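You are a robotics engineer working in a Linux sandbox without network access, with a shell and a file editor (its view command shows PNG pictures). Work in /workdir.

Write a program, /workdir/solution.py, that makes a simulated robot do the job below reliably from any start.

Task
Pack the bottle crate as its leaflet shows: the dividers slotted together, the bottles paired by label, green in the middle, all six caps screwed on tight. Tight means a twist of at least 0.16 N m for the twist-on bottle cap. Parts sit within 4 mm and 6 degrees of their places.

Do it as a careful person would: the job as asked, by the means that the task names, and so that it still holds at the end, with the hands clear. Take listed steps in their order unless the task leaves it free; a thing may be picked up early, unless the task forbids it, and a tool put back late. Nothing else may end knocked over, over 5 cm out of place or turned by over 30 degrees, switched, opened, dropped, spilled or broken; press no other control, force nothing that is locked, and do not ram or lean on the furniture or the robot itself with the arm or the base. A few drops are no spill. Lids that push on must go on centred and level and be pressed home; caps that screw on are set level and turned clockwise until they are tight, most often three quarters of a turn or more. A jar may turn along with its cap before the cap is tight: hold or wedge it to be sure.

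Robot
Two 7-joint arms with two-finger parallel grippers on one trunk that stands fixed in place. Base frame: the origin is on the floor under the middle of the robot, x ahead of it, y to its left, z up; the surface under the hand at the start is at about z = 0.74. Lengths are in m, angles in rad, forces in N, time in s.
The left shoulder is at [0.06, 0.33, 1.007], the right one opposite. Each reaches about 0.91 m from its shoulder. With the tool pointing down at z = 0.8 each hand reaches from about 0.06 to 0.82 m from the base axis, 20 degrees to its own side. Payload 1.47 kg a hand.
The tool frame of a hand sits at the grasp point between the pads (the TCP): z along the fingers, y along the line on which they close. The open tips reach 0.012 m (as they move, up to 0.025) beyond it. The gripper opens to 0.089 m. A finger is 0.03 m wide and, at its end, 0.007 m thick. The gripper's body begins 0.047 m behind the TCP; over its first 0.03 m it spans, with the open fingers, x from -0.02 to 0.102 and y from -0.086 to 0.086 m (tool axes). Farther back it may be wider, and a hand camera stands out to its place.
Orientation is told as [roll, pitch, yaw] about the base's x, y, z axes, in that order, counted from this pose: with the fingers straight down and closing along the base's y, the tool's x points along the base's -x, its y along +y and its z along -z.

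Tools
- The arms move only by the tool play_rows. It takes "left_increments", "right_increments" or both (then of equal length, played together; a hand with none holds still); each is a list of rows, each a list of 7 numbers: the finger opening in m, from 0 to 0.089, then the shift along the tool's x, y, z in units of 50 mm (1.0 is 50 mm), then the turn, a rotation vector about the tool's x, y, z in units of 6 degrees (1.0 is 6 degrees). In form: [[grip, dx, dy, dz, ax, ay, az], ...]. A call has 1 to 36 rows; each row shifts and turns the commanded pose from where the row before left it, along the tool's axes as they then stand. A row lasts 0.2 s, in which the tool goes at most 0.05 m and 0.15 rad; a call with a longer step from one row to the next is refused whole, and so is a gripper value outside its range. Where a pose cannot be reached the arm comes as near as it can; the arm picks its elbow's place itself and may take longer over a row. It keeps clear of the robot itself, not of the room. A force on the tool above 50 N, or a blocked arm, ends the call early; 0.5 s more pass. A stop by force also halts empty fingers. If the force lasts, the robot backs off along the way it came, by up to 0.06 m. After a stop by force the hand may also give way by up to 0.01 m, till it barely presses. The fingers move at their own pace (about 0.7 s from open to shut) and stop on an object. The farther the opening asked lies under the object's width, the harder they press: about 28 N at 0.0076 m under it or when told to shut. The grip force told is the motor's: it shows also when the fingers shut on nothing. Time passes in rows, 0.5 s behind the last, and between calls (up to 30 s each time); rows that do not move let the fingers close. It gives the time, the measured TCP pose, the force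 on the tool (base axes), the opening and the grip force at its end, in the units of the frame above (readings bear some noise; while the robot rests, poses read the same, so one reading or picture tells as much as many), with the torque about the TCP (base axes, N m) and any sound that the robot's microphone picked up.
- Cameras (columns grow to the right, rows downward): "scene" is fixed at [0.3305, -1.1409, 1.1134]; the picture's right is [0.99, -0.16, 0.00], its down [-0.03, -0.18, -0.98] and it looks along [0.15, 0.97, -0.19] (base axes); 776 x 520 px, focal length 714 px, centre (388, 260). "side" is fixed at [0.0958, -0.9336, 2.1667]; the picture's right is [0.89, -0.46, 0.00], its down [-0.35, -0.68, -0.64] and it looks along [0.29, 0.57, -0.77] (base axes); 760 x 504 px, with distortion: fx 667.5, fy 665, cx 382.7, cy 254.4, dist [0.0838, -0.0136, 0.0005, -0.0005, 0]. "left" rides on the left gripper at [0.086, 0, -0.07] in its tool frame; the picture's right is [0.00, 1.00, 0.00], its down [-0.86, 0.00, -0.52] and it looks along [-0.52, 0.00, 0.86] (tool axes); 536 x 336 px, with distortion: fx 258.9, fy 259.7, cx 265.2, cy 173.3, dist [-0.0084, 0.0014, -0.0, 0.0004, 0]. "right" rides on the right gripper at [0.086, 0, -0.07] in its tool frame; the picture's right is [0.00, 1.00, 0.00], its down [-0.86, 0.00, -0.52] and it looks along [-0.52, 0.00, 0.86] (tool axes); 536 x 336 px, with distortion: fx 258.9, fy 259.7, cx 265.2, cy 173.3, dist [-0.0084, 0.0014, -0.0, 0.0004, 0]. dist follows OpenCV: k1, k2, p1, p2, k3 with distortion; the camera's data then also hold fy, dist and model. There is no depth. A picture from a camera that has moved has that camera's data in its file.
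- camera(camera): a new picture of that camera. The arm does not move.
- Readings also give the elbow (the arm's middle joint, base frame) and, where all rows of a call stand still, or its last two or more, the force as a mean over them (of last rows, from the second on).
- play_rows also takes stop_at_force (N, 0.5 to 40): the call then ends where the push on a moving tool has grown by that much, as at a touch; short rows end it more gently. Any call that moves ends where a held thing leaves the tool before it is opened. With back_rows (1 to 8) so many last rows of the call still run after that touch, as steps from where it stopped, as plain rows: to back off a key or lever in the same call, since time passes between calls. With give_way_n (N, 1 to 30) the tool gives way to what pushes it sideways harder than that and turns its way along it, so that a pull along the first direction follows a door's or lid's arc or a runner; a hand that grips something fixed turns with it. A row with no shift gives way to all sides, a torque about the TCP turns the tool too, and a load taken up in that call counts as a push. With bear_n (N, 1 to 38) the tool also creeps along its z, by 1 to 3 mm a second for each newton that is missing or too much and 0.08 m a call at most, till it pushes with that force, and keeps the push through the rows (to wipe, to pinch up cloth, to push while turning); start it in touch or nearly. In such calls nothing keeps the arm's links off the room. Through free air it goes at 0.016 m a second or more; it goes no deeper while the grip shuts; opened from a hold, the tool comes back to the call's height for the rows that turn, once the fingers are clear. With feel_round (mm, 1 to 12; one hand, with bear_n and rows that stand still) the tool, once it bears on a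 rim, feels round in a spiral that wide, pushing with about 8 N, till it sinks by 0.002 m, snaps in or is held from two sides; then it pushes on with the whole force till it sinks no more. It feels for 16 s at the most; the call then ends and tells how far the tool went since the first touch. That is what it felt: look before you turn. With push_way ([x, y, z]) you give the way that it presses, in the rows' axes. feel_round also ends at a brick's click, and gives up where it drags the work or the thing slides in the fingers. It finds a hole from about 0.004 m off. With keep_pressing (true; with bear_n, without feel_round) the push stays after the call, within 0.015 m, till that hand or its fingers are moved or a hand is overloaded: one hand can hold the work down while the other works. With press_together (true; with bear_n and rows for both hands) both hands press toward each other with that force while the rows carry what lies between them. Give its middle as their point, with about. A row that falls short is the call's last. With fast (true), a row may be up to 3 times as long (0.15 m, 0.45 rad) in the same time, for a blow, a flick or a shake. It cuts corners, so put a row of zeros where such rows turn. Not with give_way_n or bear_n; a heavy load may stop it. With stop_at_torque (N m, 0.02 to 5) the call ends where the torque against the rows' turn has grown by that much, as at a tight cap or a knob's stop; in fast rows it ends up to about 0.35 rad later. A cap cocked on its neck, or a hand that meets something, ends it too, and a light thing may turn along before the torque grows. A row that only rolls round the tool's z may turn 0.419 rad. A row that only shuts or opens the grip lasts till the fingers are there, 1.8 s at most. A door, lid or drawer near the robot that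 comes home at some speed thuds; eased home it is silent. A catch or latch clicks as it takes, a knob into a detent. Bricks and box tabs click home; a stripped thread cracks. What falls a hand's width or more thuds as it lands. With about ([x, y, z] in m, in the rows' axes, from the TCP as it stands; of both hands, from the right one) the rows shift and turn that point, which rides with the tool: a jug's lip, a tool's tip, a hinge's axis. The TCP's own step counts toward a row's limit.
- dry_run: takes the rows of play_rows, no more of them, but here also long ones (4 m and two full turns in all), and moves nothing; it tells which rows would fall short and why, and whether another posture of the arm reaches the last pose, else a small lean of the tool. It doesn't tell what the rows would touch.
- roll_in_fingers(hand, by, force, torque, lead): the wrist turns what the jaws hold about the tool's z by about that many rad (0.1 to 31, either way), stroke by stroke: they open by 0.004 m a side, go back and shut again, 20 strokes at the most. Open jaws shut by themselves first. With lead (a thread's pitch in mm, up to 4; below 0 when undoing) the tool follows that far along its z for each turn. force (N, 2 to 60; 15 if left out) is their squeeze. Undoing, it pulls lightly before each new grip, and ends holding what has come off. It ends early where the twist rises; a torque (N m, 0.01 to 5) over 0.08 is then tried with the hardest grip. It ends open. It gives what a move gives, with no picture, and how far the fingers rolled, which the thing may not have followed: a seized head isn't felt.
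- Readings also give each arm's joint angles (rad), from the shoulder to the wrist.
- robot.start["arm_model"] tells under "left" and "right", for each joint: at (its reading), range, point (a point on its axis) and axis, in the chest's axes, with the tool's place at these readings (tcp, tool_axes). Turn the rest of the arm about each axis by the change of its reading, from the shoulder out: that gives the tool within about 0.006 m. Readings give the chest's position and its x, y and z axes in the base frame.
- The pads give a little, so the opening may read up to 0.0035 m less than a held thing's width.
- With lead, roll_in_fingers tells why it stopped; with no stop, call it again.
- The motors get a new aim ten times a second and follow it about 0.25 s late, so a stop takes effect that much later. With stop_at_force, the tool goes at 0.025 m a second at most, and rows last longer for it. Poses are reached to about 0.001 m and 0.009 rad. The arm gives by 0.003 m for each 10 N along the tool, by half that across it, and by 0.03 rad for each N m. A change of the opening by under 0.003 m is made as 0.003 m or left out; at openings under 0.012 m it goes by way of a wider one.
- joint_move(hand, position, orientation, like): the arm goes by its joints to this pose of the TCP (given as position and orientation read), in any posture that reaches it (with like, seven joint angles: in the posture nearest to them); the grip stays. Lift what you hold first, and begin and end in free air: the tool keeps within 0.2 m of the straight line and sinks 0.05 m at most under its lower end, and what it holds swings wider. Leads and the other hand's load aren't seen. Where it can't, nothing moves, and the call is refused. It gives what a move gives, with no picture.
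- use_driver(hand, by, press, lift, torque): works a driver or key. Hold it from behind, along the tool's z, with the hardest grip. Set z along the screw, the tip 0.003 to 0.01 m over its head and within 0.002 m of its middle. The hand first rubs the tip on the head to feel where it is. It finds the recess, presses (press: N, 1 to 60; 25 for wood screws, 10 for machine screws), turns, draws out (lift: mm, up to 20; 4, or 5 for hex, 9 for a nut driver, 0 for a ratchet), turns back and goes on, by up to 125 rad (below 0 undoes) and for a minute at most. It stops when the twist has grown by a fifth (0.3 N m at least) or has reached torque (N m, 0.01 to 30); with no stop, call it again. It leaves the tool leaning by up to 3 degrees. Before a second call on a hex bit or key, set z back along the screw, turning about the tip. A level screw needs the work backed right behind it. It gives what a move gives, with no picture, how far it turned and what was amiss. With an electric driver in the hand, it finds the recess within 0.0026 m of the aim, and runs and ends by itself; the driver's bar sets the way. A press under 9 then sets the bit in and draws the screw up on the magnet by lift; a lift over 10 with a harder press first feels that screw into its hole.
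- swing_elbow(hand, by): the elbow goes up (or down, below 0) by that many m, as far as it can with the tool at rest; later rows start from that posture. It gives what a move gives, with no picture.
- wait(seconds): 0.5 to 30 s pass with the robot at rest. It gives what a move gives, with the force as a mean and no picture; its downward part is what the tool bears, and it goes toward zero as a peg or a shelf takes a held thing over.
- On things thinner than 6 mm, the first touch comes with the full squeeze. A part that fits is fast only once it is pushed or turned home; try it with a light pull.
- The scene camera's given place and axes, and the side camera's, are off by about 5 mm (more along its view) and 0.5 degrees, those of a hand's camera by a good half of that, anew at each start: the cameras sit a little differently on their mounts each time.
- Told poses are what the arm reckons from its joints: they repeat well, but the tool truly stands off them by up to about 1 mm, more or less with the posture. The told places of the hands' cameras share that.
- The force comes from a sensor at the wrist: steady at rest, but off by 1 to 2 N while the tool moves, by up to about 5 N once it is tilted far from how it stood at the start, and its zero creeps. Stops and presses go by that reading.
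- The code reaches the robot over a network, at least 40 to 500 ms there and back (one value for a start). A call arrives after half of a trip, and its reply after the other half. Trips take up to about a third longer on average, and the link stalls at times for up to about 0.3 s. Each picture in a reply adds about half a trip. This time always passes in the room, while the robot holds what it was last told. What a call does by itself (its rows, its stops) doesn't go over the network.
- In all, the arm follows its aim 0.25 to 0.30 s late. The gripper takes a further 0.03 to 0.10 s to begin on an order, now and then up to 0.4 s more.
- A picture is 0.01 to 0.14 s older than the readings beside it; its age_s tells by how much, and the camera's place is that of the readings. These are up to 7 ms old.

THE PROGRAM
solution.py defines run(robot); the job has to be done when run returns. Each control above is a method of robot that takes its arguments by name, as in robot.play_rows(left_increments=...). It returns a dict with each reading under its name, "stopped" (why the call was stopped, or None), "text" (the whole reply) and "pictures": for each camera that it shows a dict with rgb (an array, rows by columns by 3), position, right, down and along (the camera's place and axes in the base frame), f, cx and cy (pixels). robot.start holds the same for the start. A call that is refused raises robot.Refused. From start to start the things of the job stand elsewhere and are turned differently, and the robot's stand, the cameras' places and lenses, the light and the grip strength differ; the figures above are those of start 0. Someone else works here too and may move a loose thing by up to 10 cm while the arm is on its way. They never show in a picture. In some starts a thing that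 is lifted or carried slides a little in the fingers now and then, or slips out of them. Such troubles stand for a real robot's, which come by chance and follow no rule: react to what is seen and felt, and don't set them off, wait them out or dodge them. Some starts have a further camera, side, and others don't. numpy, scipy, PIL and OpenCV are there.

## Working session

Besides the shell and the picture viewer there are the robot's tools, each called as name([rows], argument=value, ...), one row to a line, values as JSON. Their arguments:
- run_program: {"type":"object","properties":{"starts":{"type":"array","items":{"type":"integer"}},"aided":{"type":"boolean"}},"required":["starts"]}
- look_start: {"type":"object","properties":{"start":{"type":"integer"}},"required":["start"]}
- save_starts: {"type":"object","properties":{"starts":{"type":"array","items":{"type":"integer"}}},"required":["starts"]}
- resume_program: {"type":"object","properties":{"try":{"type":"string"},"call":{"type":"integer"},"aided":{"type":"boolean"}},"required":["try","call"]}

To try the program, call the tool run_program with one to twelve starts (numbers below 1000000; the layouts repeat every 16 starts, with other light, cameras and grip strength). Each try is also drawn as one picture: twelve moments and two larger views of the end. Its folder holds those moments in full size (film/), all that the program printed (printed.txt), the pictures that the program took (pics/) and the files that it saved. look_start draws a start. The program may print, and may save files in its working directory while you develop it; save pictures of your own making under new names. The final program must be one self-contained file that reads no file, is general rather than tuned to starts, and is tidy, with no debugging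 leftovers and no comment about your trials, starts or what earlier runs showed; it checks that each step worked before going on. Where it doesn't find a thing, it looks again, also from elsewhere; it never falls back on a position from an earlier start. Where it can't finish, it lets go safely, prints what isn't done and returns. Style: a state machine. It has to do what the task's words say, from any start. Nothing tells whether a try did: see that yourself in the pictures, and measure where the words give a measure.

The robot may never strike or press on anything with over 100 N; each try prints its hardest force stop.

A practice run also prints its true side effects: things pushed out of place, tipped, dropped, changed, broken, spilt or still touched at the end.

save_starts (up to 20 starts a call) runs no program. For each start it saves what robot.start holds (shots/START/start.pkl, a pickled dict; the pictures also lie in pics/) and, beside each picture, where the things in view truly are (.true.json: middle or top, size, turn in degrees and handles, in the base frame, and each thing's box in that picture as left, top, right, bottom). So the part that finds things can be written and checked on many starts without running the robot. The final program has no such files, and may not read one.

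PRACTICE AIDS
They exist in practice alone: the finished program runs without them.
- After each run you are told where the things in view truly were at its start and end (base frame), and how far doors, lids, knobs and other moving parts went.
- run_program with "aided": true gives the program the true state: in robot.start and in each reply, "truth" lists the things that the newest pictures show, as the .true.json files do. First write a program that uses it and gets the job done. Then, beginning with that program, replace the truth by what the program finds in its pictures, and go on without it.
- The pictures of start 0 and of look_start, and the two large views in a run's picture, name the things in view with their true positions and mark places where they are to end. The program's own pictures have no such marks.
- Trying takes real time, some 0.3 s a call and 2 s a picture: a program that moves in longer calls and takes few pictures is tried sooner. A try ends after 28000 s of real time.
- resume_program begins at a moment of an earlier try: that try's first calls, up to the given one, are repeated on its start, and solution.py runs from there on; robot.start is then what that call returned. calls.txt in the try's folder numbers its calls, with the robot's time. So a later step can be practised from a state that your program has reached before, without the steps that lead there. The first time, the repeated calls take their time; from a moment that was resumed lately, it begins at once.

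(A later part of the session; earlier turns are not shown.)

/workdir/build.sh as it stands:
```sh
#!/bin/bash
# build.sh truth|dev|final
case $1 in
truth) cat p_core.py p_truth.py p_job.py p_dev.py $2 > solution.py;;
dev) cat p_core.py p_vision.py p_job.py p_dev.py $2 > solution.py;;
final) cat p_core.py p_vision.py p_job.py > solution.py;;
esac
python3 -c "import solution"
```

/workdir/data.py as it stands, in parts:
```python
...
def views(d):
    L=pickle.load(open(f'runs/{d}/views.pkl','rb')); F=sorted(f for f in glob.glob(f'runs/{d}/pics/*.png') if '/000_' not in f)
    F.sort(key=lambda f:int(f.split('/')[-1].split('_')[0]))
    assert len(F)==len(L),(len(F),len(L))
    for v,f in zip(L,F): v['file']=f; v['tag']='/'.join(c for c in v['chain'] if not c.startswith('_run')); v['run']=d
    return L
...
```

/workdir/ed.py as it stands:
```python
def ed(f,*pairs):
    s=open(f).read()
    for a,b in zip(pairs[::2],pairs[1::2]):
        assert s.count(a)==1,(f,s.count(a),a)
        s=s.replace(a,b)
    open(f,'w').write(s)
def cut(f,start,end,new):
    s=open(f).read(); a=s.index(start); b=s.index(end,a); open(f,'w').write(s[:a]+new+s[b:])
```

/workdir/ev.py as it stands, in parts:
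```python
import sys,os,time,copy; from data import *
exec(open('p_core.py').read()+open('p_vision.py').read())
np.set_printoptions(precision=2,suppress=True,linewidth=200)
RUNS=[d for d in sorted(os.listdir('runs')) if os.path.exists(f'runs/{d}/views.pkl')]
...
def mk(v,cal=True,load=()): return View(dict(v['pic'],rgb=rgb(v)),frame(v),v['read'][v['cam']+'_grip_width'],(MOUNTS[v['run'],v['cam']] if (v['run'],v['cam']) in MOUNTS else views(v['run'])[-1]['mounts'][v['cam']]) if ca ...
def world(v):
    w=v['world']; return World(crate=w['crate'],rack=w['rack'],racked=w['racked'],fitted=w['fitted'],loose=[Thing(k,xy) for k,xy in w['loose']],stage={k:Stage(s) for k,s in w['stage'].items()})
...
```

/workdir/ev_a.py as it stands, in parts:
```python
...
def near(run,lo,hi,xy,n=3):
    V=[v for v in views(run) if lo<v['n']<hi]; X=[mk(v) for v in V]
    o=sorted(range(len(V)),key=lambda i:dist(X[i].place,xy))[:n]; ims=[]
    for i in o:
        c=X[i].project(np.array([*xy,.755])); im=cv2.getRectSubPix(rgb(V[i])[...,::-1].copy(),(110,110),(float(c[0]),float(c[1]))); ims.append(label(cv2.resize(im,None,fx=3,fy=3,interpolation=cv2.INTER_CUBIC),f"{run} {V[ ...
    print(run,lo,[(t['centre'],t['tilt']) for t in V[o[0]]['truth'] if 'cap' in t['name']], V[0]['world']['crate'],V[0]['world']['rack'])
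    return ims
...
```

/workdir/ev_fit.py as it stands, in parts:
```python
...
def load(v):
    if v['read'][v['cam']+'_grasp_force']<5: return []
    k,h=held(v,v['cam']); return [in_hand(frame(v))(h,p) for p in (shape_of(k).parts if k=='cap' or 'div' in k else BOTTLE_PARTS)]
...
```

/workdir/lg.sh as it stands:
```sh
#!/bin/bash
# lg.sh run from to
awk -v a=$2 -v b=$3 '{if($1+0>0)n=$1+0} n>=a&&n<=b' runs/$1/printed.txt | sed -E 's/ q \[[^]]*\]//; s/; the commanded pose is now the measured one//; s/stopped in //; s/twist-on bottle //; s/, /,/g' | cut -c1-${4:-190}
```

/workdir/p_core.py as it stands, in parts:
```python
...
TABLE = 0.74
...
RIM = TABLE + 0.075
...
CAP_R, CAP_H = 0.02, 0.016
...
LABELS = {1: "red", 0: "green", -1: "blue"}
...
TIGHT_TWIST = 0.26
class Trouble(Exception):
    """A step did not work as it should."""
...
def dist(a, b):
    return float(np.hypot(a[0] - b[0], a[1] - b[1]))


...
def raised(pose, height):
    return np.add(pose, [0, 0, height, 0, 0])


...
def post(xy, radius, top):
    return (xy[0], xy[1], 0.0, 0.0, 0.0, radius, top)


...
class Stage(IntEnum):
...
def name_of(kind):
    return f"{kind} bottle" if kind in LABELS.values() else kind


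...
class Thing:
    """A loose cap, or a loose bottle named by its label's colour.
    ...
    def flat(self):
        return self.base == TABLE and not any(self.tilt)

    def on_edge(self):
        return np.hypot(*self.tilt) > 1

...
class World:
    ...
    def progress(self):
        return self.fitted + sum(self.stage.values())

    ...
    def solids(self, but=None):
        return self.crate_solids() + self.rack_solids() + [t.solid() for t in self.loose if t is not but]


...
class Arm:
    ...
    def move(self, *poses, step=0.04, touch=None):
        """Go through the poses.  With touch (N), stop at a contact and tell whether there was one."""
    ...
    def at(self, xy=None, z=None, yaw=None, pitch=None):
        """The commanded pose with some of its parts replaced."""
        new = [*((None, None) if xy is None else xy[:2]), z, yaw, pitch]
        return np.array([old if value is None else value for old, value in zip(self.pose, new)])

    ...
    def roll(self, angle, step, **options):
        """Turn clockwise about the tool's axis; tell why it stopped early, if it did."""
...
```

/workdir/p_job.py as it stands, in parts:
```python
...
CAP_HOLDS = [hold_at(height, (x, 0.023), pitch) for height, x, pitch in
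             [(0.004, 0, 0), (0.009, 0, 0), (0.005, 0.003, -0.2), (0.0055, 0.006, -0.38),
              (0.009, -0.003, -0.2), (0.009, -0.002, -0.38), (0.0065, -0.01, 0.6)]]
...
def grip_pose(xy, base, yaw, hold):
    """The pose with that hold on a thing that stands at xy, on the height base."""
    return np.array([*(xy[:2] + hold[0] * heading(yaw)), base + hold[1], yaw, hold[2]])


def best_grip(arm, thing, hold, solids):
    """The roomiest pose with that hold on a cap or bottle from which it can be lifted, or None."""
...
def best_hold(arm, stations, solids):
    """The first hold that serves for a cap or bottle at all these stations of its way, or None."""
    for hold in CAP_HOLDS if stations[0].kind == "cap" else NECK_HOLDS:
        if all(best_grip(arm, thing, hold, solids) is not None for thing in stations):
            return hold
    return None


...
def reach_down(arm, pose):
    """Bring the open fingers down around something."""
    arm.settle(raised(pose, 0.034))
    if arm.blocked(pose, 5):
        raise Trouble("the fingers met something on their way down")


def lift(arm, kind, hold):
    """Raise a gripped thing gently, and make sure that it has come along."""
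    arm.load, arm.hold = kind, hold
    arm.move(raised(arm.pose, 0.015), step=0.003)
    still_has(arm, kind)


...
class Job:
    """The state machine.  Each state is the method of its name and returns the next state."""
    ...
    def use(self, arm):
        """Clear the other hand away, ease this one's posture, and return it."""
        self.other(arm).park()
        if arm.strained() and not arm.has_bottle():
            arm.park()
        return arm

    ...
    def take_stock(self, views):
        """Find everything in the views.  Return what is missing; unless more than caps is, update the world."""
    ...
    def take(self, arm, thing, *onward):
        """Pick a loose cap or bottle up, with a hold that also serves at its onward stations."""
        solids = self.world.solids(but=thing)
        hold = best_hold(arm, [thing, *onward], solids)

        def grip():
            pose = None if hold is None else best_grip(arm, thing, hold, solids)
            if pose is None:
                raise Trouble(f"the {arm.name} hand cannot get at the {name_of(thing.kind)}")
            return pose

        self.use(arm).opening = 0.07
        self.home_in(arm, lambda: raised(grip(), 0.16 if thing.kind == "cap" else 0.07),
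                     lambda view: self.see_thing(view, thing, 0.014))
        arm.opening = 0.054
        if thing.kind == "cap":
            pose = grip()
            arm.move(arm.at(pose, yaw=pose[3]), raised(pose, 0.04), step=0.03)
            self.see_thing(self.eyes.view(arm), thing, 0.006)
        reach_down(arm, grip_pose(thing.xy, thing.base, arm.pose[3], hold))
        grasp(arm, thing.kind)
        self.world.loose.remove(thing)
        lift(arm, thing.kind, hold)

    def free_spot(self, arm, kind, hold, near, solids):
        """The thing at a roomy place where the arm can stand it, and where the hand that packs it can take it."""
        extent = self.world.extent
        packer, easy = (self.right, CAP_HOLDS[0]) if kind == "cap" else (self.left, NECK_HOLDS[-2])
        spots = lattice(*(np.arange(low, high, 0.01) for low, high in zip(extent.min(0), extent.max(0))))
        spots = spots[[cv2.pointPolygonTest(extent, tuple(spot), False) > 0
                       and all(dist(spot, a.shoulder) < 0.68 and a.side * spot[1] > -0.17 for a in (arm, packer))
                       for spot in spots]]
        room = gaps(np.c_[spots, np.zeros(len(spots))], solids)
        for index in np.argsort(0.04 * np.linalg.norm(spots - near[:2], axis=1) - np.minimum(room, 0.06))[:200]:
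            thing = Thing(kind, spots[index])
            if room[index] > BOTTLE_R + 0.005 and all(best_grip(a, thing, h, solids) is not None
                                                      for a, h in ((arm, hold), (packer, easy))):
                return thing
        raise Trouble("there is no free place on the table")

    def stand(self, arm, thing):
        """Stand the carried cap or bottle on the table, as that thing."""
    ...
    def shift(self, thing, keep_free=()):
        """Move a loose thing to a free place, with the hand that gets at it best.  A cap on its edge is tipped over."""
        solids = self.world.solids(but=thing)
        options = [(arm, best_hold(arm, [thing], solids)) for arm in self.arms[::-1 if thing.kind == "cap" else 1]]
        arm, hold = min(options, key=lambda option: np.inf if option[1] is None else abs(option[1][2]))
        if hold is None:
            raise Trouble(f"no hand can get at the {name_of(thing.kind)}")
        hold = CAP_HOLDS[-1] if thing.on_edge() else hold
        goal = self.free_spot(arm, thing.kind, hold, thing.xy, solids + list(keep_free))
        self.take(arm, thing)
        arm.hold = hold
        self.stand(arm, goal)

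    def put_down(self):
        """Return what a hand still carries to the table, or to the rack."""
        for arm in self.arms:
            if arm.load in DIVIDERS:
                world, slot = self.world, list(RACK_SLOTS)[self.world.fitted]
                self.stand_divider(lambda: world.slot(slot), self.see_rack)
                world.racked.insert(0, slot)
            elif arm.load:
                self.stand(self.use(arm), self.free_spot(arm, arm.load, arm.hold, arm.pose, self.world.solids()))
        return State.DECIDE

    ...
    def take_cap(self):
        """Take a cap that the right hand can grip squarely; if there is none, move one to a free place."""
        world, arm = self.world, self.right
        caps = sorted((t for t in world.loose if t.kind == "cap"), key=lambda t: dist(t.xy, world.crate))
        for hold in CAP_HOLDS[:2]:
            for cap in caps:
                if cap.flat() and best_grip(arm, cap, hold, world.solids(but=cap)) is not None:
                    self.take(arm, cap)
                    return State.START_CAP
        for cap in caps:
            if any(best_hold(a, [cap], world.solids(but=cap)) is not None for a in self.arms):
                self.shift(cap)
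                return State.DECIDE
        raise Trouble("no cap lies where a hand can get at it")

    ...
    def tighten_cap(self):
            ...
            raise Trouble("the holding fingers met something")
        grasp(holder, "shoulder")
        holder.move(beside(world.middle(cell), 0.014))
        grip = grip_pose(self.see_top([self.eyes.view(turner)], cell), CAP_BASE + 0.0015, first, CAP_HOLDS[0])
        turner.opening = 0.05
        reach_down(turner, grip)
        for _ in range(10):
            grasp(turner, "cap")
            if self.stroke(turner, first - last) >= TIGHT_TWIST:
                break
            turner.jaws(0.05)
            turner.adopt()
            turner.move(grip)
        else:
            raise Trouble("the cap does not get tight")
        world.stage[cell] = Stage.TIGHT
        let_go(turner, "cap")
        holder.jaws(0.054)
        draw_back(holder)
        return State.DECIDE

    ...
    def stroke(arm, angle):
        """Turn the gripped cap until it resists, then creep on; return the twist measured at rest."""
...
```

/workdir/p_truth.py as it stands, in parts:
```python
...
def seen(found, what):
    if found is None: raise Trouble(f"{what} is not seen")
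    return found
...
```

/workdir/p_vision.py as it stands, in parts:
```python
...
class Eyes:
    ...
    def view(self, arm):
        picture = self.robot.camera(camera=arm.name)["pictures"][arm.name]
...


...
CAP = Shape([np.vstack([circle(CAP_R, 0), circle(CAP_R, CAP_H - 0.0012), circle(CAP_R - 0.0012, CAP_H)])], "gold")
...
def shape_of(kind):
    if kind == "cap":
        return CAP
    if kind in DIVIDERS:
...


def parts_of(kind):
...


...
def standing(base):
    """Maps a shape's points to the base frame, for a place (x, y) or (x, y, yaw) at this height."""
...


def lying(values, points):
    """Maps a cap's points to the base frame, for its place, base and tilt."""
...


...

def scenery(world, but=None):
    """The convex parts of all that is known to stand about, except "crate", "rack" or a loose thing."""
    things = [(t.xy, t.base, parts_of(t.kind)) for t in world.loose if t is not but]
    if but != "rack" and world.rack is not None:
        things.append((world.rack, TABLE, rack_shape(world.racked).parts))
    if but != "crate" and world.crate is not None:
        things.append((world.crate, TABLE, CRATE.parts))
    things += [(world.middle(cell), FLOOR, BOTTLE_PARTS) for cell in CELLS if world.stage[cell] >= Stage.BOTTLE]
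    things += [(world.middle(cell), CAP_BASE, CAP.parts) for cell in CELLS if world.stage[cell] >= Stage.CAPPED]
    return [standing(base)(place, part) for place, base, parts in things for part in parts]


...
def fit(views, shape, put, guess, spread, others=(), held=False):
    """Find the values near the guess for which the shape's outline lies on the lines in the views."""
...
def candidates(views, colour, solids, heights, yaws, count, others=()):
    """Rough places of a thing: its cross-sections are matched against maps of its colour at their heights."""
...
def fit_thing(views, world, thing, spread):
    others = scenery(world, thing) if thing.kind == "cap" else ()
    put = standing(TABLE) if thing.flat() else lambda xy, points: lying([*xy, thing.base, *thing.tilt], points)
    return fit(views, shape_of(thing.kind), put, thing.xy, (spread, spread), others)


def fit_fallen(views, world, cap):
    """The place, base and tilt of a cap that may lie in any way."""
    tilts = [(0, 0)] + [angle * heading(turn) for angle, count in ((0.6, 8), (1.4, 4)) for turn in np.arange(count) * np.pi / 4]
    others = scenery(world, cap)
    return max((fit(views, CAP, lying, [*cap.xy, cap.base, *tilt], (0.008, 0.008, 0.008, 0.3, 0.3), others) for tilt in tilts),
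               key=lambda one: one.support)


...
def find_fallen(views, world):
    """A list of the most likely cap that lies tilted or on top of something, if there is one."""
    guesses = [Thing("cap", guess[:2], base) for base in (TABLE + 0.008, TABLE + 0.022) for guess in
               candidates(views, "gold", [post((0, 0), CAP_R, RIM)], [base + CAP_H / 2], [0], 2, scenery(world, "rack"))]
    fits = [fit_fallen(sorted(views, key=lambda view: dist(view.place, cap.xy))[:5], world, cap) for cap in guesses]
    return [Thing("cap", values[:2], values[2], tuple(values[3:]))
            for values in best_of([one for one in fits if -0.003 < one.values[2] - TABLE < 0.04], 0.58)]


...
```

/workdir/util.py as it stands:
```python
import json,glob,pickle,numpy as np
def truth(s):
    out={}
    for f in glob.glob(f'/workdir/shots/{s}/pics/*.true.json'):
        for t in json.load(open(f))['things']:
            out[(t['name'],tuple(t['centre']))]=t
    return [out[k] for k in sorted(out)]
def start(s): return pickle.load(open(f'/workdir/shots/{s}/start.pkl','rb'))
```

View /workdir/pics/m.png

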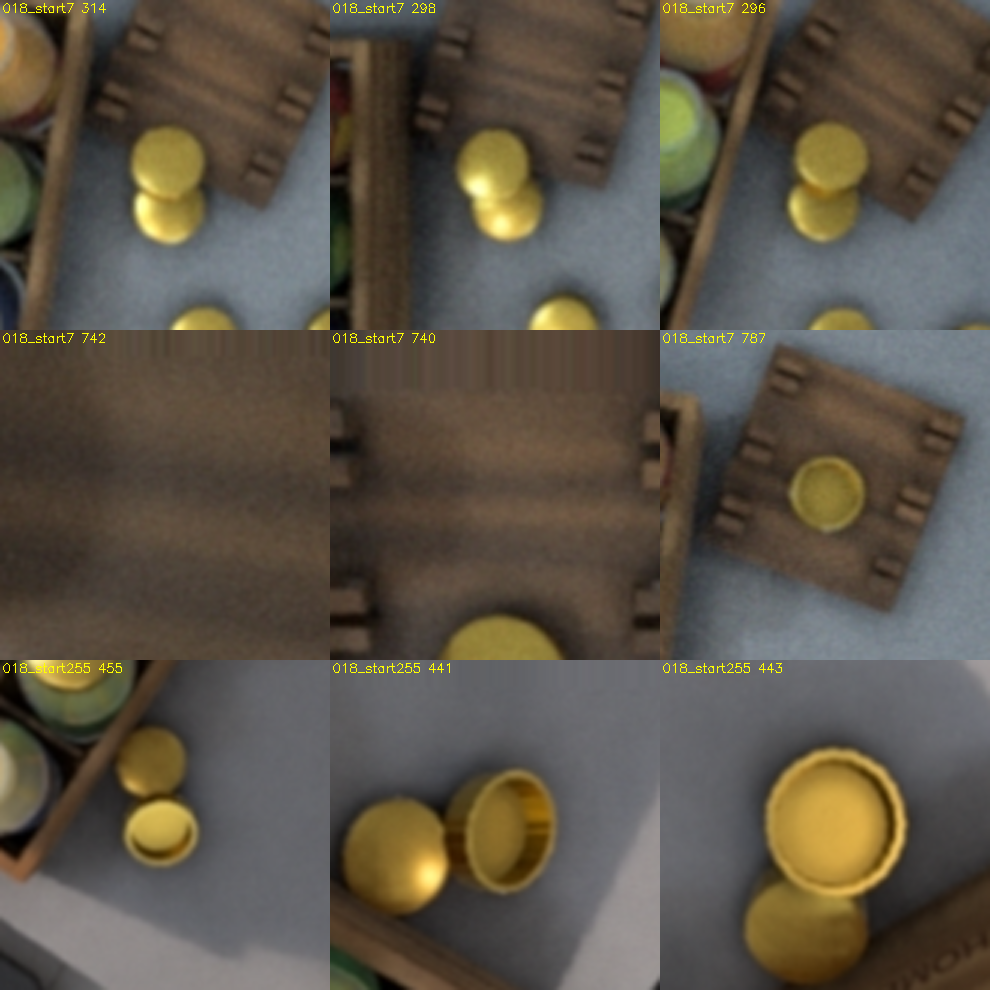

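```bash
cd /workdir && cat > ev_b.py <<'E'
from ev import *
exec(open('p_job.py').read())
class R: 
    start=pickle.load(open('shots/7/start.pkl','rb'))
def test(run,lo,hi):
    V=[v for v in views(run) if lo<v['n']<hi and 'survey' in v['tag']]; X=[mk(v) for v in V]
    j=Job(R); j.world=world(V[0]); j.eyes.mounts=V[0]['mounts']; print(run,[v['n'] for v in V], j.world.stage.values())
    print(' truth',[(t['centre'],t['tilt']) for t in V[3]['truth'] if 'cap' in t['name'] and t['centre'][2]<.85])
    for S in (X[:6],X):
        t0=time.time(); print(' missing',j.take_stock(S),time.time()-t0); w=j.world
        for t in w.loose:
            print('  ',t.kind,t.xy*1e3,round(t.base,4),np.degrees(t.tilt),[best_hold(a,[t],w.solids(but=t)) for a in j.arms])
    return j,X
if __name__=='__main__':
    test('018_start7',285,320); test('018_start7',760,796); test('018_start255',444,480)
E
python3 ev_b.py; grep -nE '^[A-Z_]+:|^A cap' runs/018_start7/printed.txt | cut -c1-100; ./lg.sh 018_start7 735 762
```

```text
018_start7 [288, 290, 292, 296, 298, 300, 304, 306, 308, 310, 314, 316, 318] dict_values([<Stage.BOTTLE: 1>, <Stage.BOTTLE: 1>, <Stage.BOTTLE: 1>, <Stage.BOTTLE: 1>, <Stage.BOTTLE: 1>, <Stage.BOTTLE: 1>])
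 truth [([0.532, -0.144, 0.748], 0), ([0.451, -0.123, 0.748], 0), ([0.457, -0.255, 0.748], 0), ([0.613, -0.079, 0.761], 14), ([0.592, -0.091, 0.748], 0), ([0.568, -0.215, 0.748], 0)]
 missing {'cap'} 2.3514838218688965
   cap [ 451.59 -124.19] 0.74 [0. 0.] [array([0.  , 0.03, 0.  ]), array([0.  , 0.03, 0.  ])]
   cap [ 568.53 -215.53] 0.74 [0. 0.] [array([-0.  ,  0.03, -0.2 ]), array([0.  , 0.03, 0.  ])]
   cap [ 532.68 -144.9 ] 0.74 [0. 0.] [array([0.  , 0.03, 0.  ]), array([0.  , 0.03, 0.  ])]
   cap [ 457.73 -256.03] 0.74 [0. 0.] [array([0.  , 0.03, 0.  ]), array([0.  , 0.03, 0.  ])]
   cap [594.26 -92.51] 0.74 [0. 0.] [array([0.  , 0.03, 0.  ]), array([0.  , 0.03, 0.  ])]
 missing {'cap'} 3.446930170059204
   cap [ 451.5  -124.53] 0.74 [0. 0.] [array([0.  , 0.03, 0.  ]), array([0.  , 0.03, 0.  ])]
   cap [ 568.39 -216.13] 0.74 [0. 0.] [array([-0.  ,  0.03, -0.2 ]), array([0.  , 0.03, 0.  ])]
   cap [ 532.49 -145.19] 0.74 [0. 0.] [array([0.  , 0.03, 0.  ]), array([0.  , 0.03, 0.  ])]
   cap [ 457.68 -256.53] 0.74 [0. 0.] [array([0.  , 0.03, 0.  ]), array([0.  , 0.03, 0.  ])]
   cap [593.39 -92.4 ] 0.74 [0. 0.] [array([0.  , 0.03, 0.  ]), array([0.  , 0.03, 0.  ])]
018_start7 [761, 763, 765, 769, 771, 773, 777, 779, 781, 783, 787, 789, 791, 793] dict_values([<Stage.CAPPED: 2>, <Stage.CAPPED: 2>, <Stage.CAPPED: 2>, <Stage.CAPPED: 2>, <Stage.BOTTLE: 1>, <Stage.BOTTLE: 1>])
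 truth [([0.416, -0.193, 0.008], 180), ([0.659, -0.087, 0.756], 180)]
 missing {'cap'} 2.161465883255005
 missing {'cap'} 3.164081573486328
018_start255 [447, 449, 451, 455, 457, 459, 463, 465, 467, 469, 473, 475, 477, 479] dict_values([<Stage.CAPPED: 2>, <Stage.CAPPED: 2>, <Stage.CAPPED: 2>, <Stage.BOTTLE: 1>, <Stage.BOTTLE: 1>, <Stage.BOTTLE: 1>])
 truth [([0.531, -0.044, 0.748], 0), ([0.878, -0.359, 0.008], 180), ([0.503, -0.069, 0.755], 154)]
 missing {'cap'} 2.6273691654205322
   cap [503.7  -68.04] 0.74 [0. 0.] [array([-0.  ,  0.03, -0.2 ]), array([-0.  ,  0.03, -0.2 ])]
   cap [531.01 -42.35] 0.74 [0. 0.] [None, None]
 missing {'cap'} 3.8913989067077637
   cap [530.82 -42.3 ] 0.74 [0. 0.] [None, None]
   cap [503.18 -68.11] 0.74 [0. 0.] [array([-0.  ,  0.03, -0.2 ]), array([-0.  ,  0.03, -0.2 ])]
358:A cap is out of sight; it will be looked for again when it is needed.
409:A cap is out of sight; it will be looked for again when it is needed.
461:A cap is out of sight; it will be looked for again when it is needed.
542:TAKE_CAP: the fingers met something on their way down
579:A cap is out of sight; it will be looked for again when it is needed.
590:TAKE_CAP: the fingers met something on their way down
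627:A cap is out of sight; it will be looked for again when it is needed.
638:TAKE_CAP: the fingers met something on their way down
675:A cap is out of sight; it will be looked for again when it is needed.
686:TAKE_CAP: the fingers met something on their way down
723:A cap is out of sight; it will be looked for again when it is needed.
734:TAKE_CAP: the fingers met something on their way down
771:A cap is out of sight; it will be looked for again when it is needed.
783:TAKE_CAP: the fingers met something on their way down
820:A cap is out of sight; it will be looked for again when it is needed.
844:TAKE_CAP: no cap lies where a hand can get at it
881:A cap is out of sight; it will be looked for again when it is needed.
882:TAKE_CAP: no cap lies where a hand can get at it
919:A cap is out of sight; it will be looked for again when it is needed.
920:TAKE_CAP: no cap lies where a hand can get at it
957:A cap is out of sight; it will be looked for again when it is needed.
958:TAKE_CAP: no cap lies where a hand can get at it
995:A cap is out of sight; it will be looked for again when it is needed.
996:TAKE_CAP: no cap lies where a hand can get at it
1033:A cap is out of sight; it will be looked for again when it is needed.
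1034:TAKE_CAP: no cap lies where a hand can get at it
1071:A cap is out of sight; it will be looked for again when it is needed.
1072:TAKE_CAP: no cap lies where a hand can get at it
1109:A cap is out of sight; it will be looked for again when it is needed.
1110:TAKE_CAP: no cap lies where a hand can get at it
1147:A cap is out of sight; it will be looked for again when it is needed.
1148:TAKE_CAP: no cap lies where a hand can get at it
1185:A cap is out of sight; it will be looked for again when it is needed.
1186:TAKE_CAP: no cap lies where a hand can get at it
735 1238 survey/look_down/travel/move R [0.3707,-0.3464,1.1007] [0,31,177] F [-1.2,1.2,0.0] T [-0.16,-0.14,-0.09] w 0.0884 0.1 
736 PIC right survey/look_down 
737 1240 survey/look_down/travel/move R [0.3807,-0.1358,1.1016] [0,31,-149] F [-0.5,0.7,0.1] T [-0.1,-0.06,-0.07] w 0.0888 0.0 
738 PIC right survey/look_down 
A cap is out of sight; it will be looked for again when it is needed.
739 1247 take_cap/take/home_in/travel/move R [0.5879,-0.1101,0.9287] [0,0,-175] F [-0.4,1.2,-0.1] T [-0.16,-0.06,0.0] w 0.0696 0.0 
740 PIC right take_cap/take/home_in 
   FIT cap [ 0.5861 -0.11  ] sup 0.63 doubt 0.33 cap err [ 1.1 -1. ]
741 1250 take_cap/take/move R [0.5871,-0.1098,0.8083] [0,0,-168] F [-0.8,1.3,-0.3] T [-0.19,-0.1,0.0] w 0.0536 0.1 
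742 PIC right take_cap/take 
   FIT cap [ 0.585  -0.1095] sup 0.67 doubt 0.17 cap err [ 0.  -0.5]
743 1251 take_cap/take/reach_down/settle/move R [0.5861,-0.1093,0.8023] [0,0,-168] F [-1.1,1.4,-0.2] T [-0.19,-0.14,0.0] w 0.0536 0.1 
744 1252 take_cap/take/reach_down/settle/move R [0.5851,-0.1091,0.8014] [0,0,-168] F [-0.6,1.0,-0.2] T [-0.14,-0.09,0.0] w 0.0536 0.1 
745 1254 take/reach_down/blocked/<genexpr>/move R [0.5856,-0.109,0.7671] [0,0,-168] F [-0.5,1.4,-0.2] T [-0.2,-0.07,-0.01] w 0.0536 0.1 
746 1255 take_cap/take/grasp/jaws R [0.5855,-0.1091,0.7672] [0,0,-168] F [-0.4,1.5,-0.1] T [-0.2,-0.05,-0.01] w 0.0396 27.9 
747 1257 take_cap/take/lift/move R [0.5853,-0.1093,0.7818] [0,0,-168] F [-0.9,1.4,-0.5] T [-0.21,-0.12,0.0] w 0.0396 27.5 
748 1263 start_cap/travel/move R [0.5392,0.0599,0.993] [0,0,-43] F [-0.6,1.4,-0.3] T [-0.2,-0.08,0.0] w 0.0396 27.9 
749 PIC right start_cap held? cap [ 1.6 -0.  19. ] tilt 0
   FIT bottle's top in cell (0,1) [0.5372 0.0594] sup 0.94 doubt 0.13 green mango bottle err [-0.8 -0.6]
750 1264 start_cap/settle/move R [0.537,0.0599,0.9356] [0,0,-43] F [-0.7,1.1,-0.2] T [-0.16,-0.09,0.0] w 0.0396 28.1 
751 1265 start_cap/settle/move R [0.5366,0.0591,0.9381] [0,0,-43] F [-0.9,1.2,-0.3] T [-0.17,-0.13,0.01] w 0.0396 27.3 
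752 1268 start_cap/move R [0.5372,0.0594,0.9122] [0,0,-43] F [-0.6,1.0,0.7] T [-0.15,-0.01,0.0] w 0.0396 28.2 row 11 (right hand): TOUCH
753 1271 start_cap/roll R [0.537,0.0592,0.9107] [0,0,122] F [-2.6,0.4,5.5] T [-0.26,0.0,0.05] w 0.0396 27.3 
754 1272 start_cap/leave_in_cell/let_go/jaws R [0.5368,0.0591,0.9106] [0,0,121] F [-0.6,1.0,-0.2] T [-0.15,-0.08,0.0] w 0.0529 0.0 
755 1274 start_cap/leave_in_cell/let_go/move R [0.537,0.0592,0.9464] [0,0,121] F [-0.6,1.2,0.0] T [-0.17,-0.08,0.0] w 0.0529 0.0 
756 1274 start_cap/leave_in_cell/move R [0.5369,0.0588,1.0015] [0,0,122] F [-0.9,1.2,-0.3] T [-0.17,-0.12,-0.01] w 0.0884 0.0 
757 PIC right start_cap/leave_in_cell 
   FIT cap in cell (0,1) [0.5373 0.0586] sup 0.75 doubt 0.18 green mango bottle err [ 0.3 -0.4]
TAKE_CAP: no cap lies where a hand can get at it
758 1278 recover/clear_hands/park/travel/move R [0.5533,-0.4197,1.0751] [0,0,122] F [-0.7,1.4,-0.2] T [-0.19,-0.09,-0.01] w 0.0888 0.0 
759 1281 recover/clear_hands/park/swing R [0.5503,-0.4198,1.0795] [0,0,-135] F [-0.7,1.3,-0.2] T [-0.19,-0.1,0.0] w 0.0888 0.0 
760 1283 survey/look_down/travel/move L [0.4802,0.3562,1.1004] [0,31,-176] F [0.1,-1.0,-0.6] T [0.12,0.01,0.09] w 0.0888 0.0 
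761 PIC left survey/look_down 
762 1285 survey/look_down/travel/move L [0.7306,0.33,1.1001] [0,31,180] F [0.0,-1.2,-0.3] T [0.13,0.03,0.09] w 0.0888 0.1 
```

```bash
cd /workdir && cat > ev_c.py <<'E'
from ev_b import *
ims=[]
for run,lo,hi in (('018_start7',285,320),('018_start7',760,796),('018_start255',444,480)):
    j,X=test(run,lo,hi); w=j.world
    for S in (X[:6],X):
      for base in (TABLE + 0.008, TABLE + 0.022):
        for g in candidates(S, "gold", [post((0, 0), CAP_R, RIM)], [base + CAP_H / 2], [0], 2, scenery(w, "rack")):
            cap=Thing('cap',g[:2],base); N=sorted(S, key=lambda view: dist(view.place, cap.xy))[:5]; f=fit_fallen(N,w,cap); print('    cand',len(S),base,g*1e3,f.values*[1e3,1e3,1e3,57.3,57.3],round(f.support,2))
    for t in w.loose:
        N=sorted(X, key=lambda view: dist(view.place, t.xy))[:5]
        f=fit_thing(N,w,t,.008); g=fit_fallen(N,w,t); print('    known',t.xy*1e3,round(f.support,2),g.values*[1e3,1e3,1e3,57.3,57.3],round(g.support,2))
E
python3 ev_c.py | grep -vE '^   cap|missing'
```

```text
018_start7 [288, 290, 292, 296, 298, 300, 304, 306, 308, 310, 314, 316, 318] dict_values([<Stage.BOTTLE: 1>, <Stage.BOTTLE: 1>, <Stage.BOTTLE: 1>, <Stage.BOTTLE: 1>, <Stage.BOTTLE: 1>, <Stage.BOTTLE: 1>])
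 truth [([0.532, -0.144, 0.748], 0), ([0.451, -0.123, 0.748], 0), ([0.457, -0.255, 0.748], 0), ([0.613, -0.079, 0.761], 14), ([0.592, -0.091, 0.748], 0), ([0.568, -0.215, 0.748], 0)]
    cand 6 0.748 [620. -76.   0.] [620. -76. 748.   0.   0.] 0.0
    cand 6 0.748 [840. -12.   0.] [840.13 -16.41 755.49  50.26  20.28] 0.42
    cand 6 0.762 [616. -76.   0.] [616. -76. 762.   0.   0.] 0.0
    cand 6 0.762 [836.  -4.   0.] [838.68 -11.09 763.37  43.56  21.38] 0.42
    cand 13 0.748 [620. -76.   0.] [620. -76. 748.   0.   0.] 0.0
    cand 13 0.748 [840.  -8.   0.] [839.86 -14.39 749.98  95.68   4.89] 0.31
    cand 13 0.762 [616. -76.   0.] [616. -76. 762.   0.   0.] 0.0
    cand 13 0.762 [836.  -4.   0.] [823.21  -3.92 758.18   2.99  75.78] 0.46
    known [ 451.5  -124.53] 0.85 [ 450.9  -124.43  738.73   -7.14    5.63] 0.84
    known [ 568.39 -216.13] 0.81 [ 568.36 -216.2   738.79    2.26   -4.33] 0.82
    known [ 532.49 -145.19] 0.76 [ 532.34 -145.59  739.25   -9.12   -1.5 ] 0.84
    known [ 457.68 -256.53] 0.73 [ 457.59 -254.95  741.17  -39.72    0.5 ] 0.77
    known [593.39 -92.4 ] 0.71 [593.97 -90.89 744.76 -26.72 -20.4 ] 0.8
018_start7 [761, 763, 765, 769, 771, 773, 777, 779, 781, 783, 787, 789, 791, 793] dict_values([<Stage.CAPPED: 2>, <Stage.CAPPED: 2>, <Stage.CAPPED: 2>, <Stage.CAPPED: 2>, <Stage.BOTTLE: 1>, <Stage.BOTTLE: 1>])
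 truth [([0.416, -0.193, 0.008], 180), ([0.659, -0.087, 0.756], 180)]
    cand 6 0.748 [660. -88.   0.] [660. -88. 748.   0.   0.] 0.0
    cand 6 0.748 [840.  -8.   0.] [838.89 -14.56 753.55  82.71  14.09] 0.39
    cand 6 0.762 [660. -88.   0.] [660. -88. 762.   0.   0.] 0.0
    cand 6 0.762 [836.  -4.   0.] [835.96 -12.69 767.4   65.8   49.8 ] 0.41
    cand 14 0.748 [660. -88.   0.] [660. -88. 748.   0.   0.] 0.0
    cand 14 0.748 [840.  -8.   0.] [839.38  -9.25 748.08  54.58  49.13] 0.33
    cand 14 0.762 [656. -88.   0.] [656. -88. 762.   0.   0.] 0.0
    cand 14 0.762 [836.  -4.   0.] [825.33   0.22 759.23  -3.36  69.58] 0.41
018_start255 [447, 449, 451, 455, 457, 459, 463, 465, 467, 469, 473, 475, 477, 479] dict_values([<Stage.CAPPED: 2>, <Stage.CAPPED: 2>, <Stage.CAPPED: 2>, <Stage.BOTTLE: 1>, <Stage.BOTTLE: 1>, <Stage.BOTTLE: 1>])
 truth [([0.531, -0.044, 0.748], 0), ([0.878, -0.359, 0.008], 180), ([0.503, -0.069, 0.755], 154)]
    cand 6 0.748 [840. -52.   0.] [840.72 -61.15 762.11  88.73   3.49] 0.51
    cand 6 0.748 [844. -20.   0.] [842.47 -25.68 757.69  59.58  38.2 ] 0.38
    cand 6 0.762 [836. -48.   0.] [824.64 -44.75 763.28   4.33  75.93] 0.47
    cand 6 0.762 [840. -16.   0.] [841.58 -26.85 762.44  74.8   16.97] 0.44
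    cand 14 0.748 [840. -52.   0.] [826.82 -48.01 752.85   4.66  76.29] 0.41
    cand 14 0.748 [844. -20.   0.] [828.86 -16.56 753.84   4.74  74.04] 0.36
    cand 14 0.762 [836. -48.   0.] [824.39 -45.13 761.96   5.04  79.03] 0.52
    cand 14 0.762 [840. -16.   0.] [826.22 -16.83 762.04   6.12  78.56] 0.5
    known [530.82 -42.3 ] 0.77 [529.51 -41.95 743.87  -2.75 -33.34] 0.85
    known [503.18 -68.11] 0.79 [502.86 -68.22 739.28 -18.45  12.52] 0.82
```

```bash
cd /workdir && cp p_*.py bak/ && python3 - <<'E'
from ed import *
ed('p_vision.py',
'''def scenery(world, but=None):
    """The convex parts of all that is known to stand about, except "crate", "rack" or a loose thing."""
    things = [(t.xy, t.base, parts_of(t.kind)) for t in world.loose if t is not but]
    if but != "rack" and world.rack is not None:''',
'''def scenery(world, *but):
    """The convex parts of all that is known to stand about; but may name "crate", "rack" and loose things."""
    things = [(t.xy, t.base, parts_of(t.kind)) for t in world.loose if t not in but]
    if "rack" not in but and world.rack is not None:''',
'''if but != "crate" and''','''if "crate" not in but and''',
'''    others = scenery(world, thing) if thing.kind == "cap" else ()
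    put = standing(TABLE) if thing.flat() else lambda xy, points: lying([*xy, thing.base, *thing.tilt], points)
    return fit(views, shape_of(thing.kind), put, thing.xy, (spread, spread), others)
''',
'''    if thing.flat():
        others = scenery(world, thing) if thing.kind == "cap" else ()
        return fit(views, shape_of(thing.kind), standing(TABLE), thing.xy, (spread, spread), others)
    return fit(views, CAP, lambda xy, points: lying([*xy, thing.base, *thing.tilt], points),
               thing.xy, (spread, spread), scenery(world, thing, "rack"))
''',
'''    others = scenery(world, cap)
''','''    others = scenery(world, cap, "rack")
''')
ed('p_job.py',
'''        hold = best_hold(arm, [thing, *onward], solids)

        def grip():
            pose = None if hold is None else best_grip(arm, thing, hold, solids)
            if pose is None:
                raise Trouble(f"the {arm.name} hand cannot get at the {name_of(thing.kind)}")
            return pose
''',
'''
        def grip():
            arm.hold = best_hold(arm, [thing, *onward], solids)
            if arm.hold is None:
                raise Trouble(f"the {arm.name} hand cannot get at the {name_of(thing.kind)}")
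            return best_grip(arm, thing, arm.hold, solids)
''',
'''            arm.move(arm.at(pose, yaw=pose[3]), raised(pose, 0.04), step=0.03)''',
'''            arm.move(raised(pose, 0.16), raised(pose, 0.04), step=0.03)''',
'''        reach_down(arm, grip_pose(thing.xy, thing.base, arm.pose[3], hold))''',
'''        reach_down(arm, grip_pose(thing.xy, thing.base, arm.pose[3], arm.hold))''',
'''        lift(arm, thing.kind, hold)
''','''        lift(arm, thing.kind, arm.hold)
''',
'''        hold = CAP_HOLDS[-1] if thing.on_edge() else hold
        goal = self.free_spot(arm, thing.kind, hold, thing.xy, solids + list(keep_free))
        self.take(arm, thing)
        arm.hold = hold
        self.stand(arm, goal)
''',
'''        self.take(arm, thing)
        if thing.on_edge():
            arm.hold = CAP_HOLDS[-1]
        self.stand(arm, self.free_spot(arm, solids + list(keep_free)))
''',
'''    def free_spot(self, arm, kind, hold, near, solids):
        """The thing at a roomy place where the arm can stand it, and where the hand that packs it can take it."""
        extent = self.world.extent
''',
'''    def free_spot(self, arm, solids):
        """The arm's load at a roomy place where it can be stood, and where the hand that packs it can take it."""
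        kind, extent = arm.load, self.world.extent
''',
'''spots - near[:2], axis=1)''','''spots - arm.pose[:2], axis=1)''',
'''((arm, hold), (packer, easy))''','''((arm, arm.hold), (packer, easy))''',
'''self.stand(self.use(arm), self.free_spot(arm, arm.load, arm.hold, arm.pose, self.world.solids()))''',
'''self.stand(self.use(arm), self.free_spot(arm, self.world.solids()))''',
'''key=lambda t: dist(t.xy, world.crate))
        for hold in CAP_HOLDS[:2]:''',
'''key=lambda t: dist(t.xy, world.crate))
        caps = np.roll(caps, -(self.troubles[world.progress()] // 2))
        for hold in CAP_HOLDS[:2]:''',
'''            if self.stroke(turner, first - last) >= TIGHT_TWIST:
                break''',
'''            if (twist := self.stroke(turner, first - last)) >= TIGHT_TWIST:
                break''',
'''        world.stage[cell] = Stage.TIGHT
''','''        world.stage[cell] = Stage.TIGHT
        print(f"A {LABELS[cell[0]]} bottle's cap is tight, at {twist:.2f} N m.")
''')
E
python3 ev_b.py | grep -v dict_values | cut -c1-150; grep -n "free_spot\|shift" plan_test.py
```

```text
 truth [([0.532, -0.144, 0.748], 0), ([0.451, -0.123, 0.748], 0), ([0.457, -0.255, 0.748], 0), ([0.613, -0.079, 0.761], 14), ([0.592, -0.091, 0.748], 
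 missing set() 2.675943613052368
   cap [ 451.59 -124.19] 0.74 [0. 0.] [array([0.  , 0.03, 0.  ]), array([0.  , 0.03, 0.  ])]
   cap [ 568.53 -215.53] 0.74 [0. 0.] [array([-0.  ,  0.03, -0.2 ]), array([0.  , 0.03, 0.  ])]
   cap [ 532.68 -144.9 ] 0.74 [0. 0.] [array([0.  , 0.03, 0.  ]), array([0.  , 0.03, 0.  ])]
   cap [ 457.73 -256.03] 0.74 [0. 0.] [array([0.  , 0.03, 0.  ]), array([0.  , 0.03, 0.  ])]
   cap [594.26 -92.51] 0.74 [0. 0.] [array([-0.01,  0.03, -0.38]), array([-0.01,  0.03, -0.38])]
   cap [613.56 -79.79] 0.7554 [-20.49  15.7 ] [array([0.  , 0.03, 0.  ]), array([0.  , 0.03, 0.  ])]
 missing set() 3.753868818283081
   cap [ 451.5  -124.53] 0.74 [0. 0.] [array([0.  , 0.03, 0.  ]), array([0.  , 0.03, 0.  ])]
   cap [ 568.39 -216.13] 0.74 [0. 0.] [array([-0.  ,  0.03, -0.2 ]), array([0.  , 0.03, 0.  ])]
   cap [ 532.49 -145.19] 0.74 [0. 0.] [array([0.  , 0.03, 0.  ]), array([0.  , 0.03, 0.  ])]
   cap [ 457.68 -256.53] 0.74 [0. 0.] [array([0.  , 0.03, 0.  ]), array([0.  , 0.03, 0.  ])]
   cap [593.39 -92.4 ] 0.74 [0. 0.] [array([-0.01,  0.03, -0.38]), array([-0.01,  0.03, -0.38])]
   cap [613.67 -79.81] 0.7537 [-16.14  15.78] [array([0.  , 0.03, 0.  ]), array([0.  , 0.03, 0.  ])]
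 truth [([0.416, -0.193, 0.008], 180), ([0.659, -0.087, 0.756], 180)]
 missing {'cap'} 3.906195640563965
   cap [658.83 -87.68] 0.7569 [26.82 -3.06] [array([-0.  ,  0.03, -0.38]), array([0.  , 0.03, 0.  ])]
 missing {'cap'} 5.01767635345459
   cap [659.11 -87.53] 0.7573 [18.55 23.8 ] [array([-0.  ,  0.03, -0.38]), array([0.  , 0.03, 0.  ])]
 truth [([0.531, -0.044, 0.748], 0), ([0.878, -0.359, 0.008], 180), ([0.503, -0.069, 0.755], 154)]
 missing {'cap'} 2.598824977874756
   cap [503.7  -68.04] 0.74 [0. 0.] [array([-0.  ,  0.03, -0.2 ]), array([-0.  ,  0.03, -0.2 ])]
   cap [531.01 -42.35] 0.74 [0. 0.] [None, None]
 missing {'cap'} 3.7150118350982666
   cap [530.82 -42.3 ] 0.74 [0. 0.] [None, None]
   cap [503.18 -68.11] 0.74 [0. 0.] [array([-0.  ,  0.03, -0.2 ]), array([-0.  ,  0.03, -0.2 ])]
18:    for th in j.in_the_way(g): j.shift(th,[S.block(g,S.CRATE_HALF+0.025,S.RIM)])
```

```bash
cd /workdir && cat > ev_c.py <<'E'
from ev import *
exec(open('p_job.py').read())
class R: start=pickle.load(open('shots/7/start.pkl','rb'))
for run in [r for r in RUNS if r.startswith('018') or r=='017_start255']:
    V=views(run); seen=set(); groups=[]
    for v in V:
        if 'survey' in v['tag'] and 'calib' not in v['tag']:
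            if groups and v['n']-groups[-1][-1]['n']<5 and len(groups[-1])<6: groups[-1].append(v)
            elif not groups or v['n']-last>4: groups.append([v])
            last=v['n']
    for G in groups:
        odd={(tuple(t['centre']),t['tilt']) for v in G for t in v['truth'] if 'cap' in t['name'] and .7505<t['centre'][2]<.8}
        for c,tilt in odd:
            if tuple(np.round(c,2)) in seen: continue
            seen.add(tuple(np.round(c,2))); X=[mk(v) for v in G]; w=world(G[0]); w.loose=[t for t in w.loose if dist(t.xy,c)>.015]
            cap=Thing('cap',np.array(c[:2])+.003,TABLE+.008); out=[]
            for k in (3,5,6):
                N=sorted(X, key=lambda view: dist(view.place, cap.xy))[:k]; f=fit_fallen(N,w,cap); out.append(f"{np.round((f.values[:3]+[0,0,.008]-c)*1e3,0)} t{np.degrees(np.hypot(*f.values[3:])):.0f} s{f.support:.2f}")
            f=fit(X,CAP,lying,[*cap.xy,cap.base,0,0],(.008,.008,.008,.3,.3),scenery(w,'rack')); out.append(f"flat {np.round((f.values[:3]+[0,0,.008]-c)*1e3,0)} t{np.degrees(np.hypot(*f.values[3:])):.0f} s{f.support:.2f}")
            print(run[9:],c,tilt,' | '.join(out))
E
python3 ev_c.py
```

```text
255 (0.64, -0.194, 0.755) 156 [-3.  1.  5.] t45 s0.82 | [-3.  1.  5.] t48 s0.82 | [-3.  1.  5.] t48 s0.82 | flat [-1.  1.  2.] t11 s0.78
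255 (0.507, -0.074, 0.755) 153 [ 2.  2. -3.] t33 s0.85 | [ 2.  0. -2.] t39 s0.77 | [ 2.  0. -2.] t39 s0.77 | flat [ 2.  1. -3.] t6 s0.75
255 (0.503, -0.069, 0.755) 154 [ 2.  1. -4.] t60 s0.84 | [ 2.  0. -3.] t42 s0.80 | [ 2.  0. -3.] t42 s0.80 | flat [ 1.  1. -5.] t4 s0.76
318 (0.621, -0.259, 0.754) 20 [-0.  0.  0.] t25 s0.82 | [-0.  0.  0.] t17 s0.79 | [-0.  0.  0.] t17 s0.79 | flat [-0.  0.  0.] t17 s0.79
320 (0.623, -0.129, 0.753) 162 [-2. -0.  8.] t20 s0.87 | [-3. -0.  9.] t17 s0.81 | [-3. -0.  9.] t17 s0.81 | flat [-1. -2.  2.] t5 s0.66
7 (0.613, -0.079, 0.761) 14 [ 0. -0.  1.] t32 s0.87 | [ 1. -1.  1.] t23 s0.88 | [ 1. -1.  1.] t23 s0.88 | flat [ 1. -1. -1.] t11 s0.84
7 (0.609, -0.087, 0.761) 14 [ 1. -2. -1.] t26 s0.84 | [-0. -1.  0.] t27 s0.88 | [-0. -1.  0.] t27 s0.88 | flat [ 0. -1. -2.] t10 s0.83
7 (0.659, -0.087, 0.756) 180 [ 0. -1.  8.] t29 s0.90 | [-0. -1.  7.] t31 s0.83 | [-0. -1.  7.] t31 s0.83 | flat [-0. -0.  4.] t4 s0.73
```

```bash
cd /workdir && python3 - <<'E'
from ed import *
ed('p_vision.py',
'''    """A list of the most likely cap that lies tilted or on top of something, if there is one."""''',
'''    """A list of the most likely cap that lies tilted or on top of something, if there is one.

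    Its base is taken a little low, as a bright open rim draws the fit upward.
    """''',
'''Thing("cap", values[:2], values[2], tuple(values[3:]))''','''Thing("cap", values[:2], max(values[2] - 0.003, TABLE), tuple(values[3:]))''')
E
./build.sh dev && python3 plan_test.py 2>&1 | tail -18 | cut -c1-200
```

```text
  File "/workdir/solution.py", line 1227, in shift
    self.stand(arm, self.free_spot(arm, solids + list(keep_free)))
                    ~~~~~~~~~~~~~~^^^^^^^^^^^^^^^^^^^^^^^^^^^^^^^
  File "/workdir/solution.py", line 1203, in free_spot
    if room[index] > BOTTLE_R + 0.005 and all(best_grip(a, thing, h, solids) is not None
                                          ~~~^^^^^^^^^^^^^^^^^^^^^^^^^^^^^^^^^^^^^^^^^^^
                                              for a, h in ((arm, arm.hold), (packer, easy))):
                                              ^^^^^^^^^^^^^^^^^^^^^^^^^^^^^^^^^^^^^^^^^^^^^^
  File "/workdir/solution.py", line 1203, in <genexpr>
    if room[index] > BOTTLE_R + 0.005 and all(best_grip(a, thing, h, solids) is not None
                                              ~~~~~~~~~^^^^^^^^^^^^^^^^^^^^^
  File "/workdir/solution.py", line 921, in best_grip
    poses = [grip_pose(thing.xy, thing.base, yaw, hold) for yaw in yaws]
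             ~~~~~~~~~^^^^^^^^^^^^^^^^^^^^^^^^^^^^^^^^^
  File "/workdir/solution.py", line 910, in grip_pose
    return np.array([*(xy[:2] + hold[0] * heading(yaw)), base + hold[1], yaw, hold[2]])
                                ~~~~^^^
TypeError: 'NoneType' object is not subscriptable
```

```bash
cd /workdir && cat plan_test.py
```

```text
import solution as S, numpy as np, time
from util import *
KIND={'ripe mango bottle':'red','green mango bottle':'green','mango milk bottle':'blue','twist-on bottle cap':'cap'}
def job(s):
    class R: start=start(s); Refused=KeyError
    j=S.Job(R); T=truth(s); w=j.world
    for a in j.arms: a.pose=a.rest.copy()
    c=[t for t in T if 'crate' in t['name']][0]; w.crate=np.array([*c['centre'][:2],S.wrap(np.radians(c['yaw']),np.pi)])
    d=[t for t in T if 'long' in t['name']][0]; y=S.wrap(np.radians(d['yaw'])+np.pi/2,np.pi); w.rack=np.array([*(d['centre'][:2]-S.RACK_PITCH*S.heading(y)),y])
    w.loose=[S.Thing(KIND[t['name']],np.array(t['centre'][:2])) for t in T if t['name'] in KIND]
    w.extent=S.cv2.convexHull(np.float32([q[:2] for q in w.solids()]))[:,0]; return j
if __name__=='__main__':
  for s in range(16):
    j=job(s); w=j.world; t=time.time(); g=j.crate_goal(); out=[]; ok=j.crate_spare(w.crate)>0
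    def take(arm,th,*o): out.append((arm.name[0],th.kind,round(S.best_hold(arm,[th],w.solids(but=th))[2],2))); w.loose.remove(th); arm.load=th.kind
    def stand(arm,th): w.loose.append(th); arm.load=None
    j.take,j.stand=take,stand
    for th in j.in_the_way(g): j.shift(th,[S.block(g,S.CRATE_HALF+0.025,S.RIM)])
    others=w.rack_solids()+[t.solid() for t in w.loose]; arm,grip=j.crate_grip(g,others)
    swept=np.vstack([S.placed(p,S.CRATE_FLOOR) for p in np.linspace(w.crate,g,9)])
    lift=max([.756]+[q[-1] for q in others if S.gaps(swept,[q]).min()<0.012])-.74+.014
    c0=w.crate; w.crate=g; w.racked=[]; L=[]
    for cell in S.CELLS:
        b=min((t for t in w.loose if t.kind==S.LABELS[cell[0]]),key=lambda t:S.dist(t.xy,j.left.shoulder)); h=S.best_hold(j.left,[b,S.Thing(b.kind,w.middle(cell),S.FLOOR)],w.solids(but=b)); L.append(None if h is None else round(np.degrees(h[2]))); w.loose.remove(b); w.stage[cell]=S.Stage.BOTTLE
    caps=[S.best_grip(j.right,c,S.CAP_HOLDS[0],w.solids(but=c)) is not None for c in w.loose]
    print(s,ok,np.round(c0,2),np.round(g,2),arm.name[0],np.round(grip[0],2),'%.2f'%grip[2],'lift %.2f'%lift,[tuple(map(str,o)) for o in out],L,sum(caps),'%.1fs'%(time.time()-t))
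```

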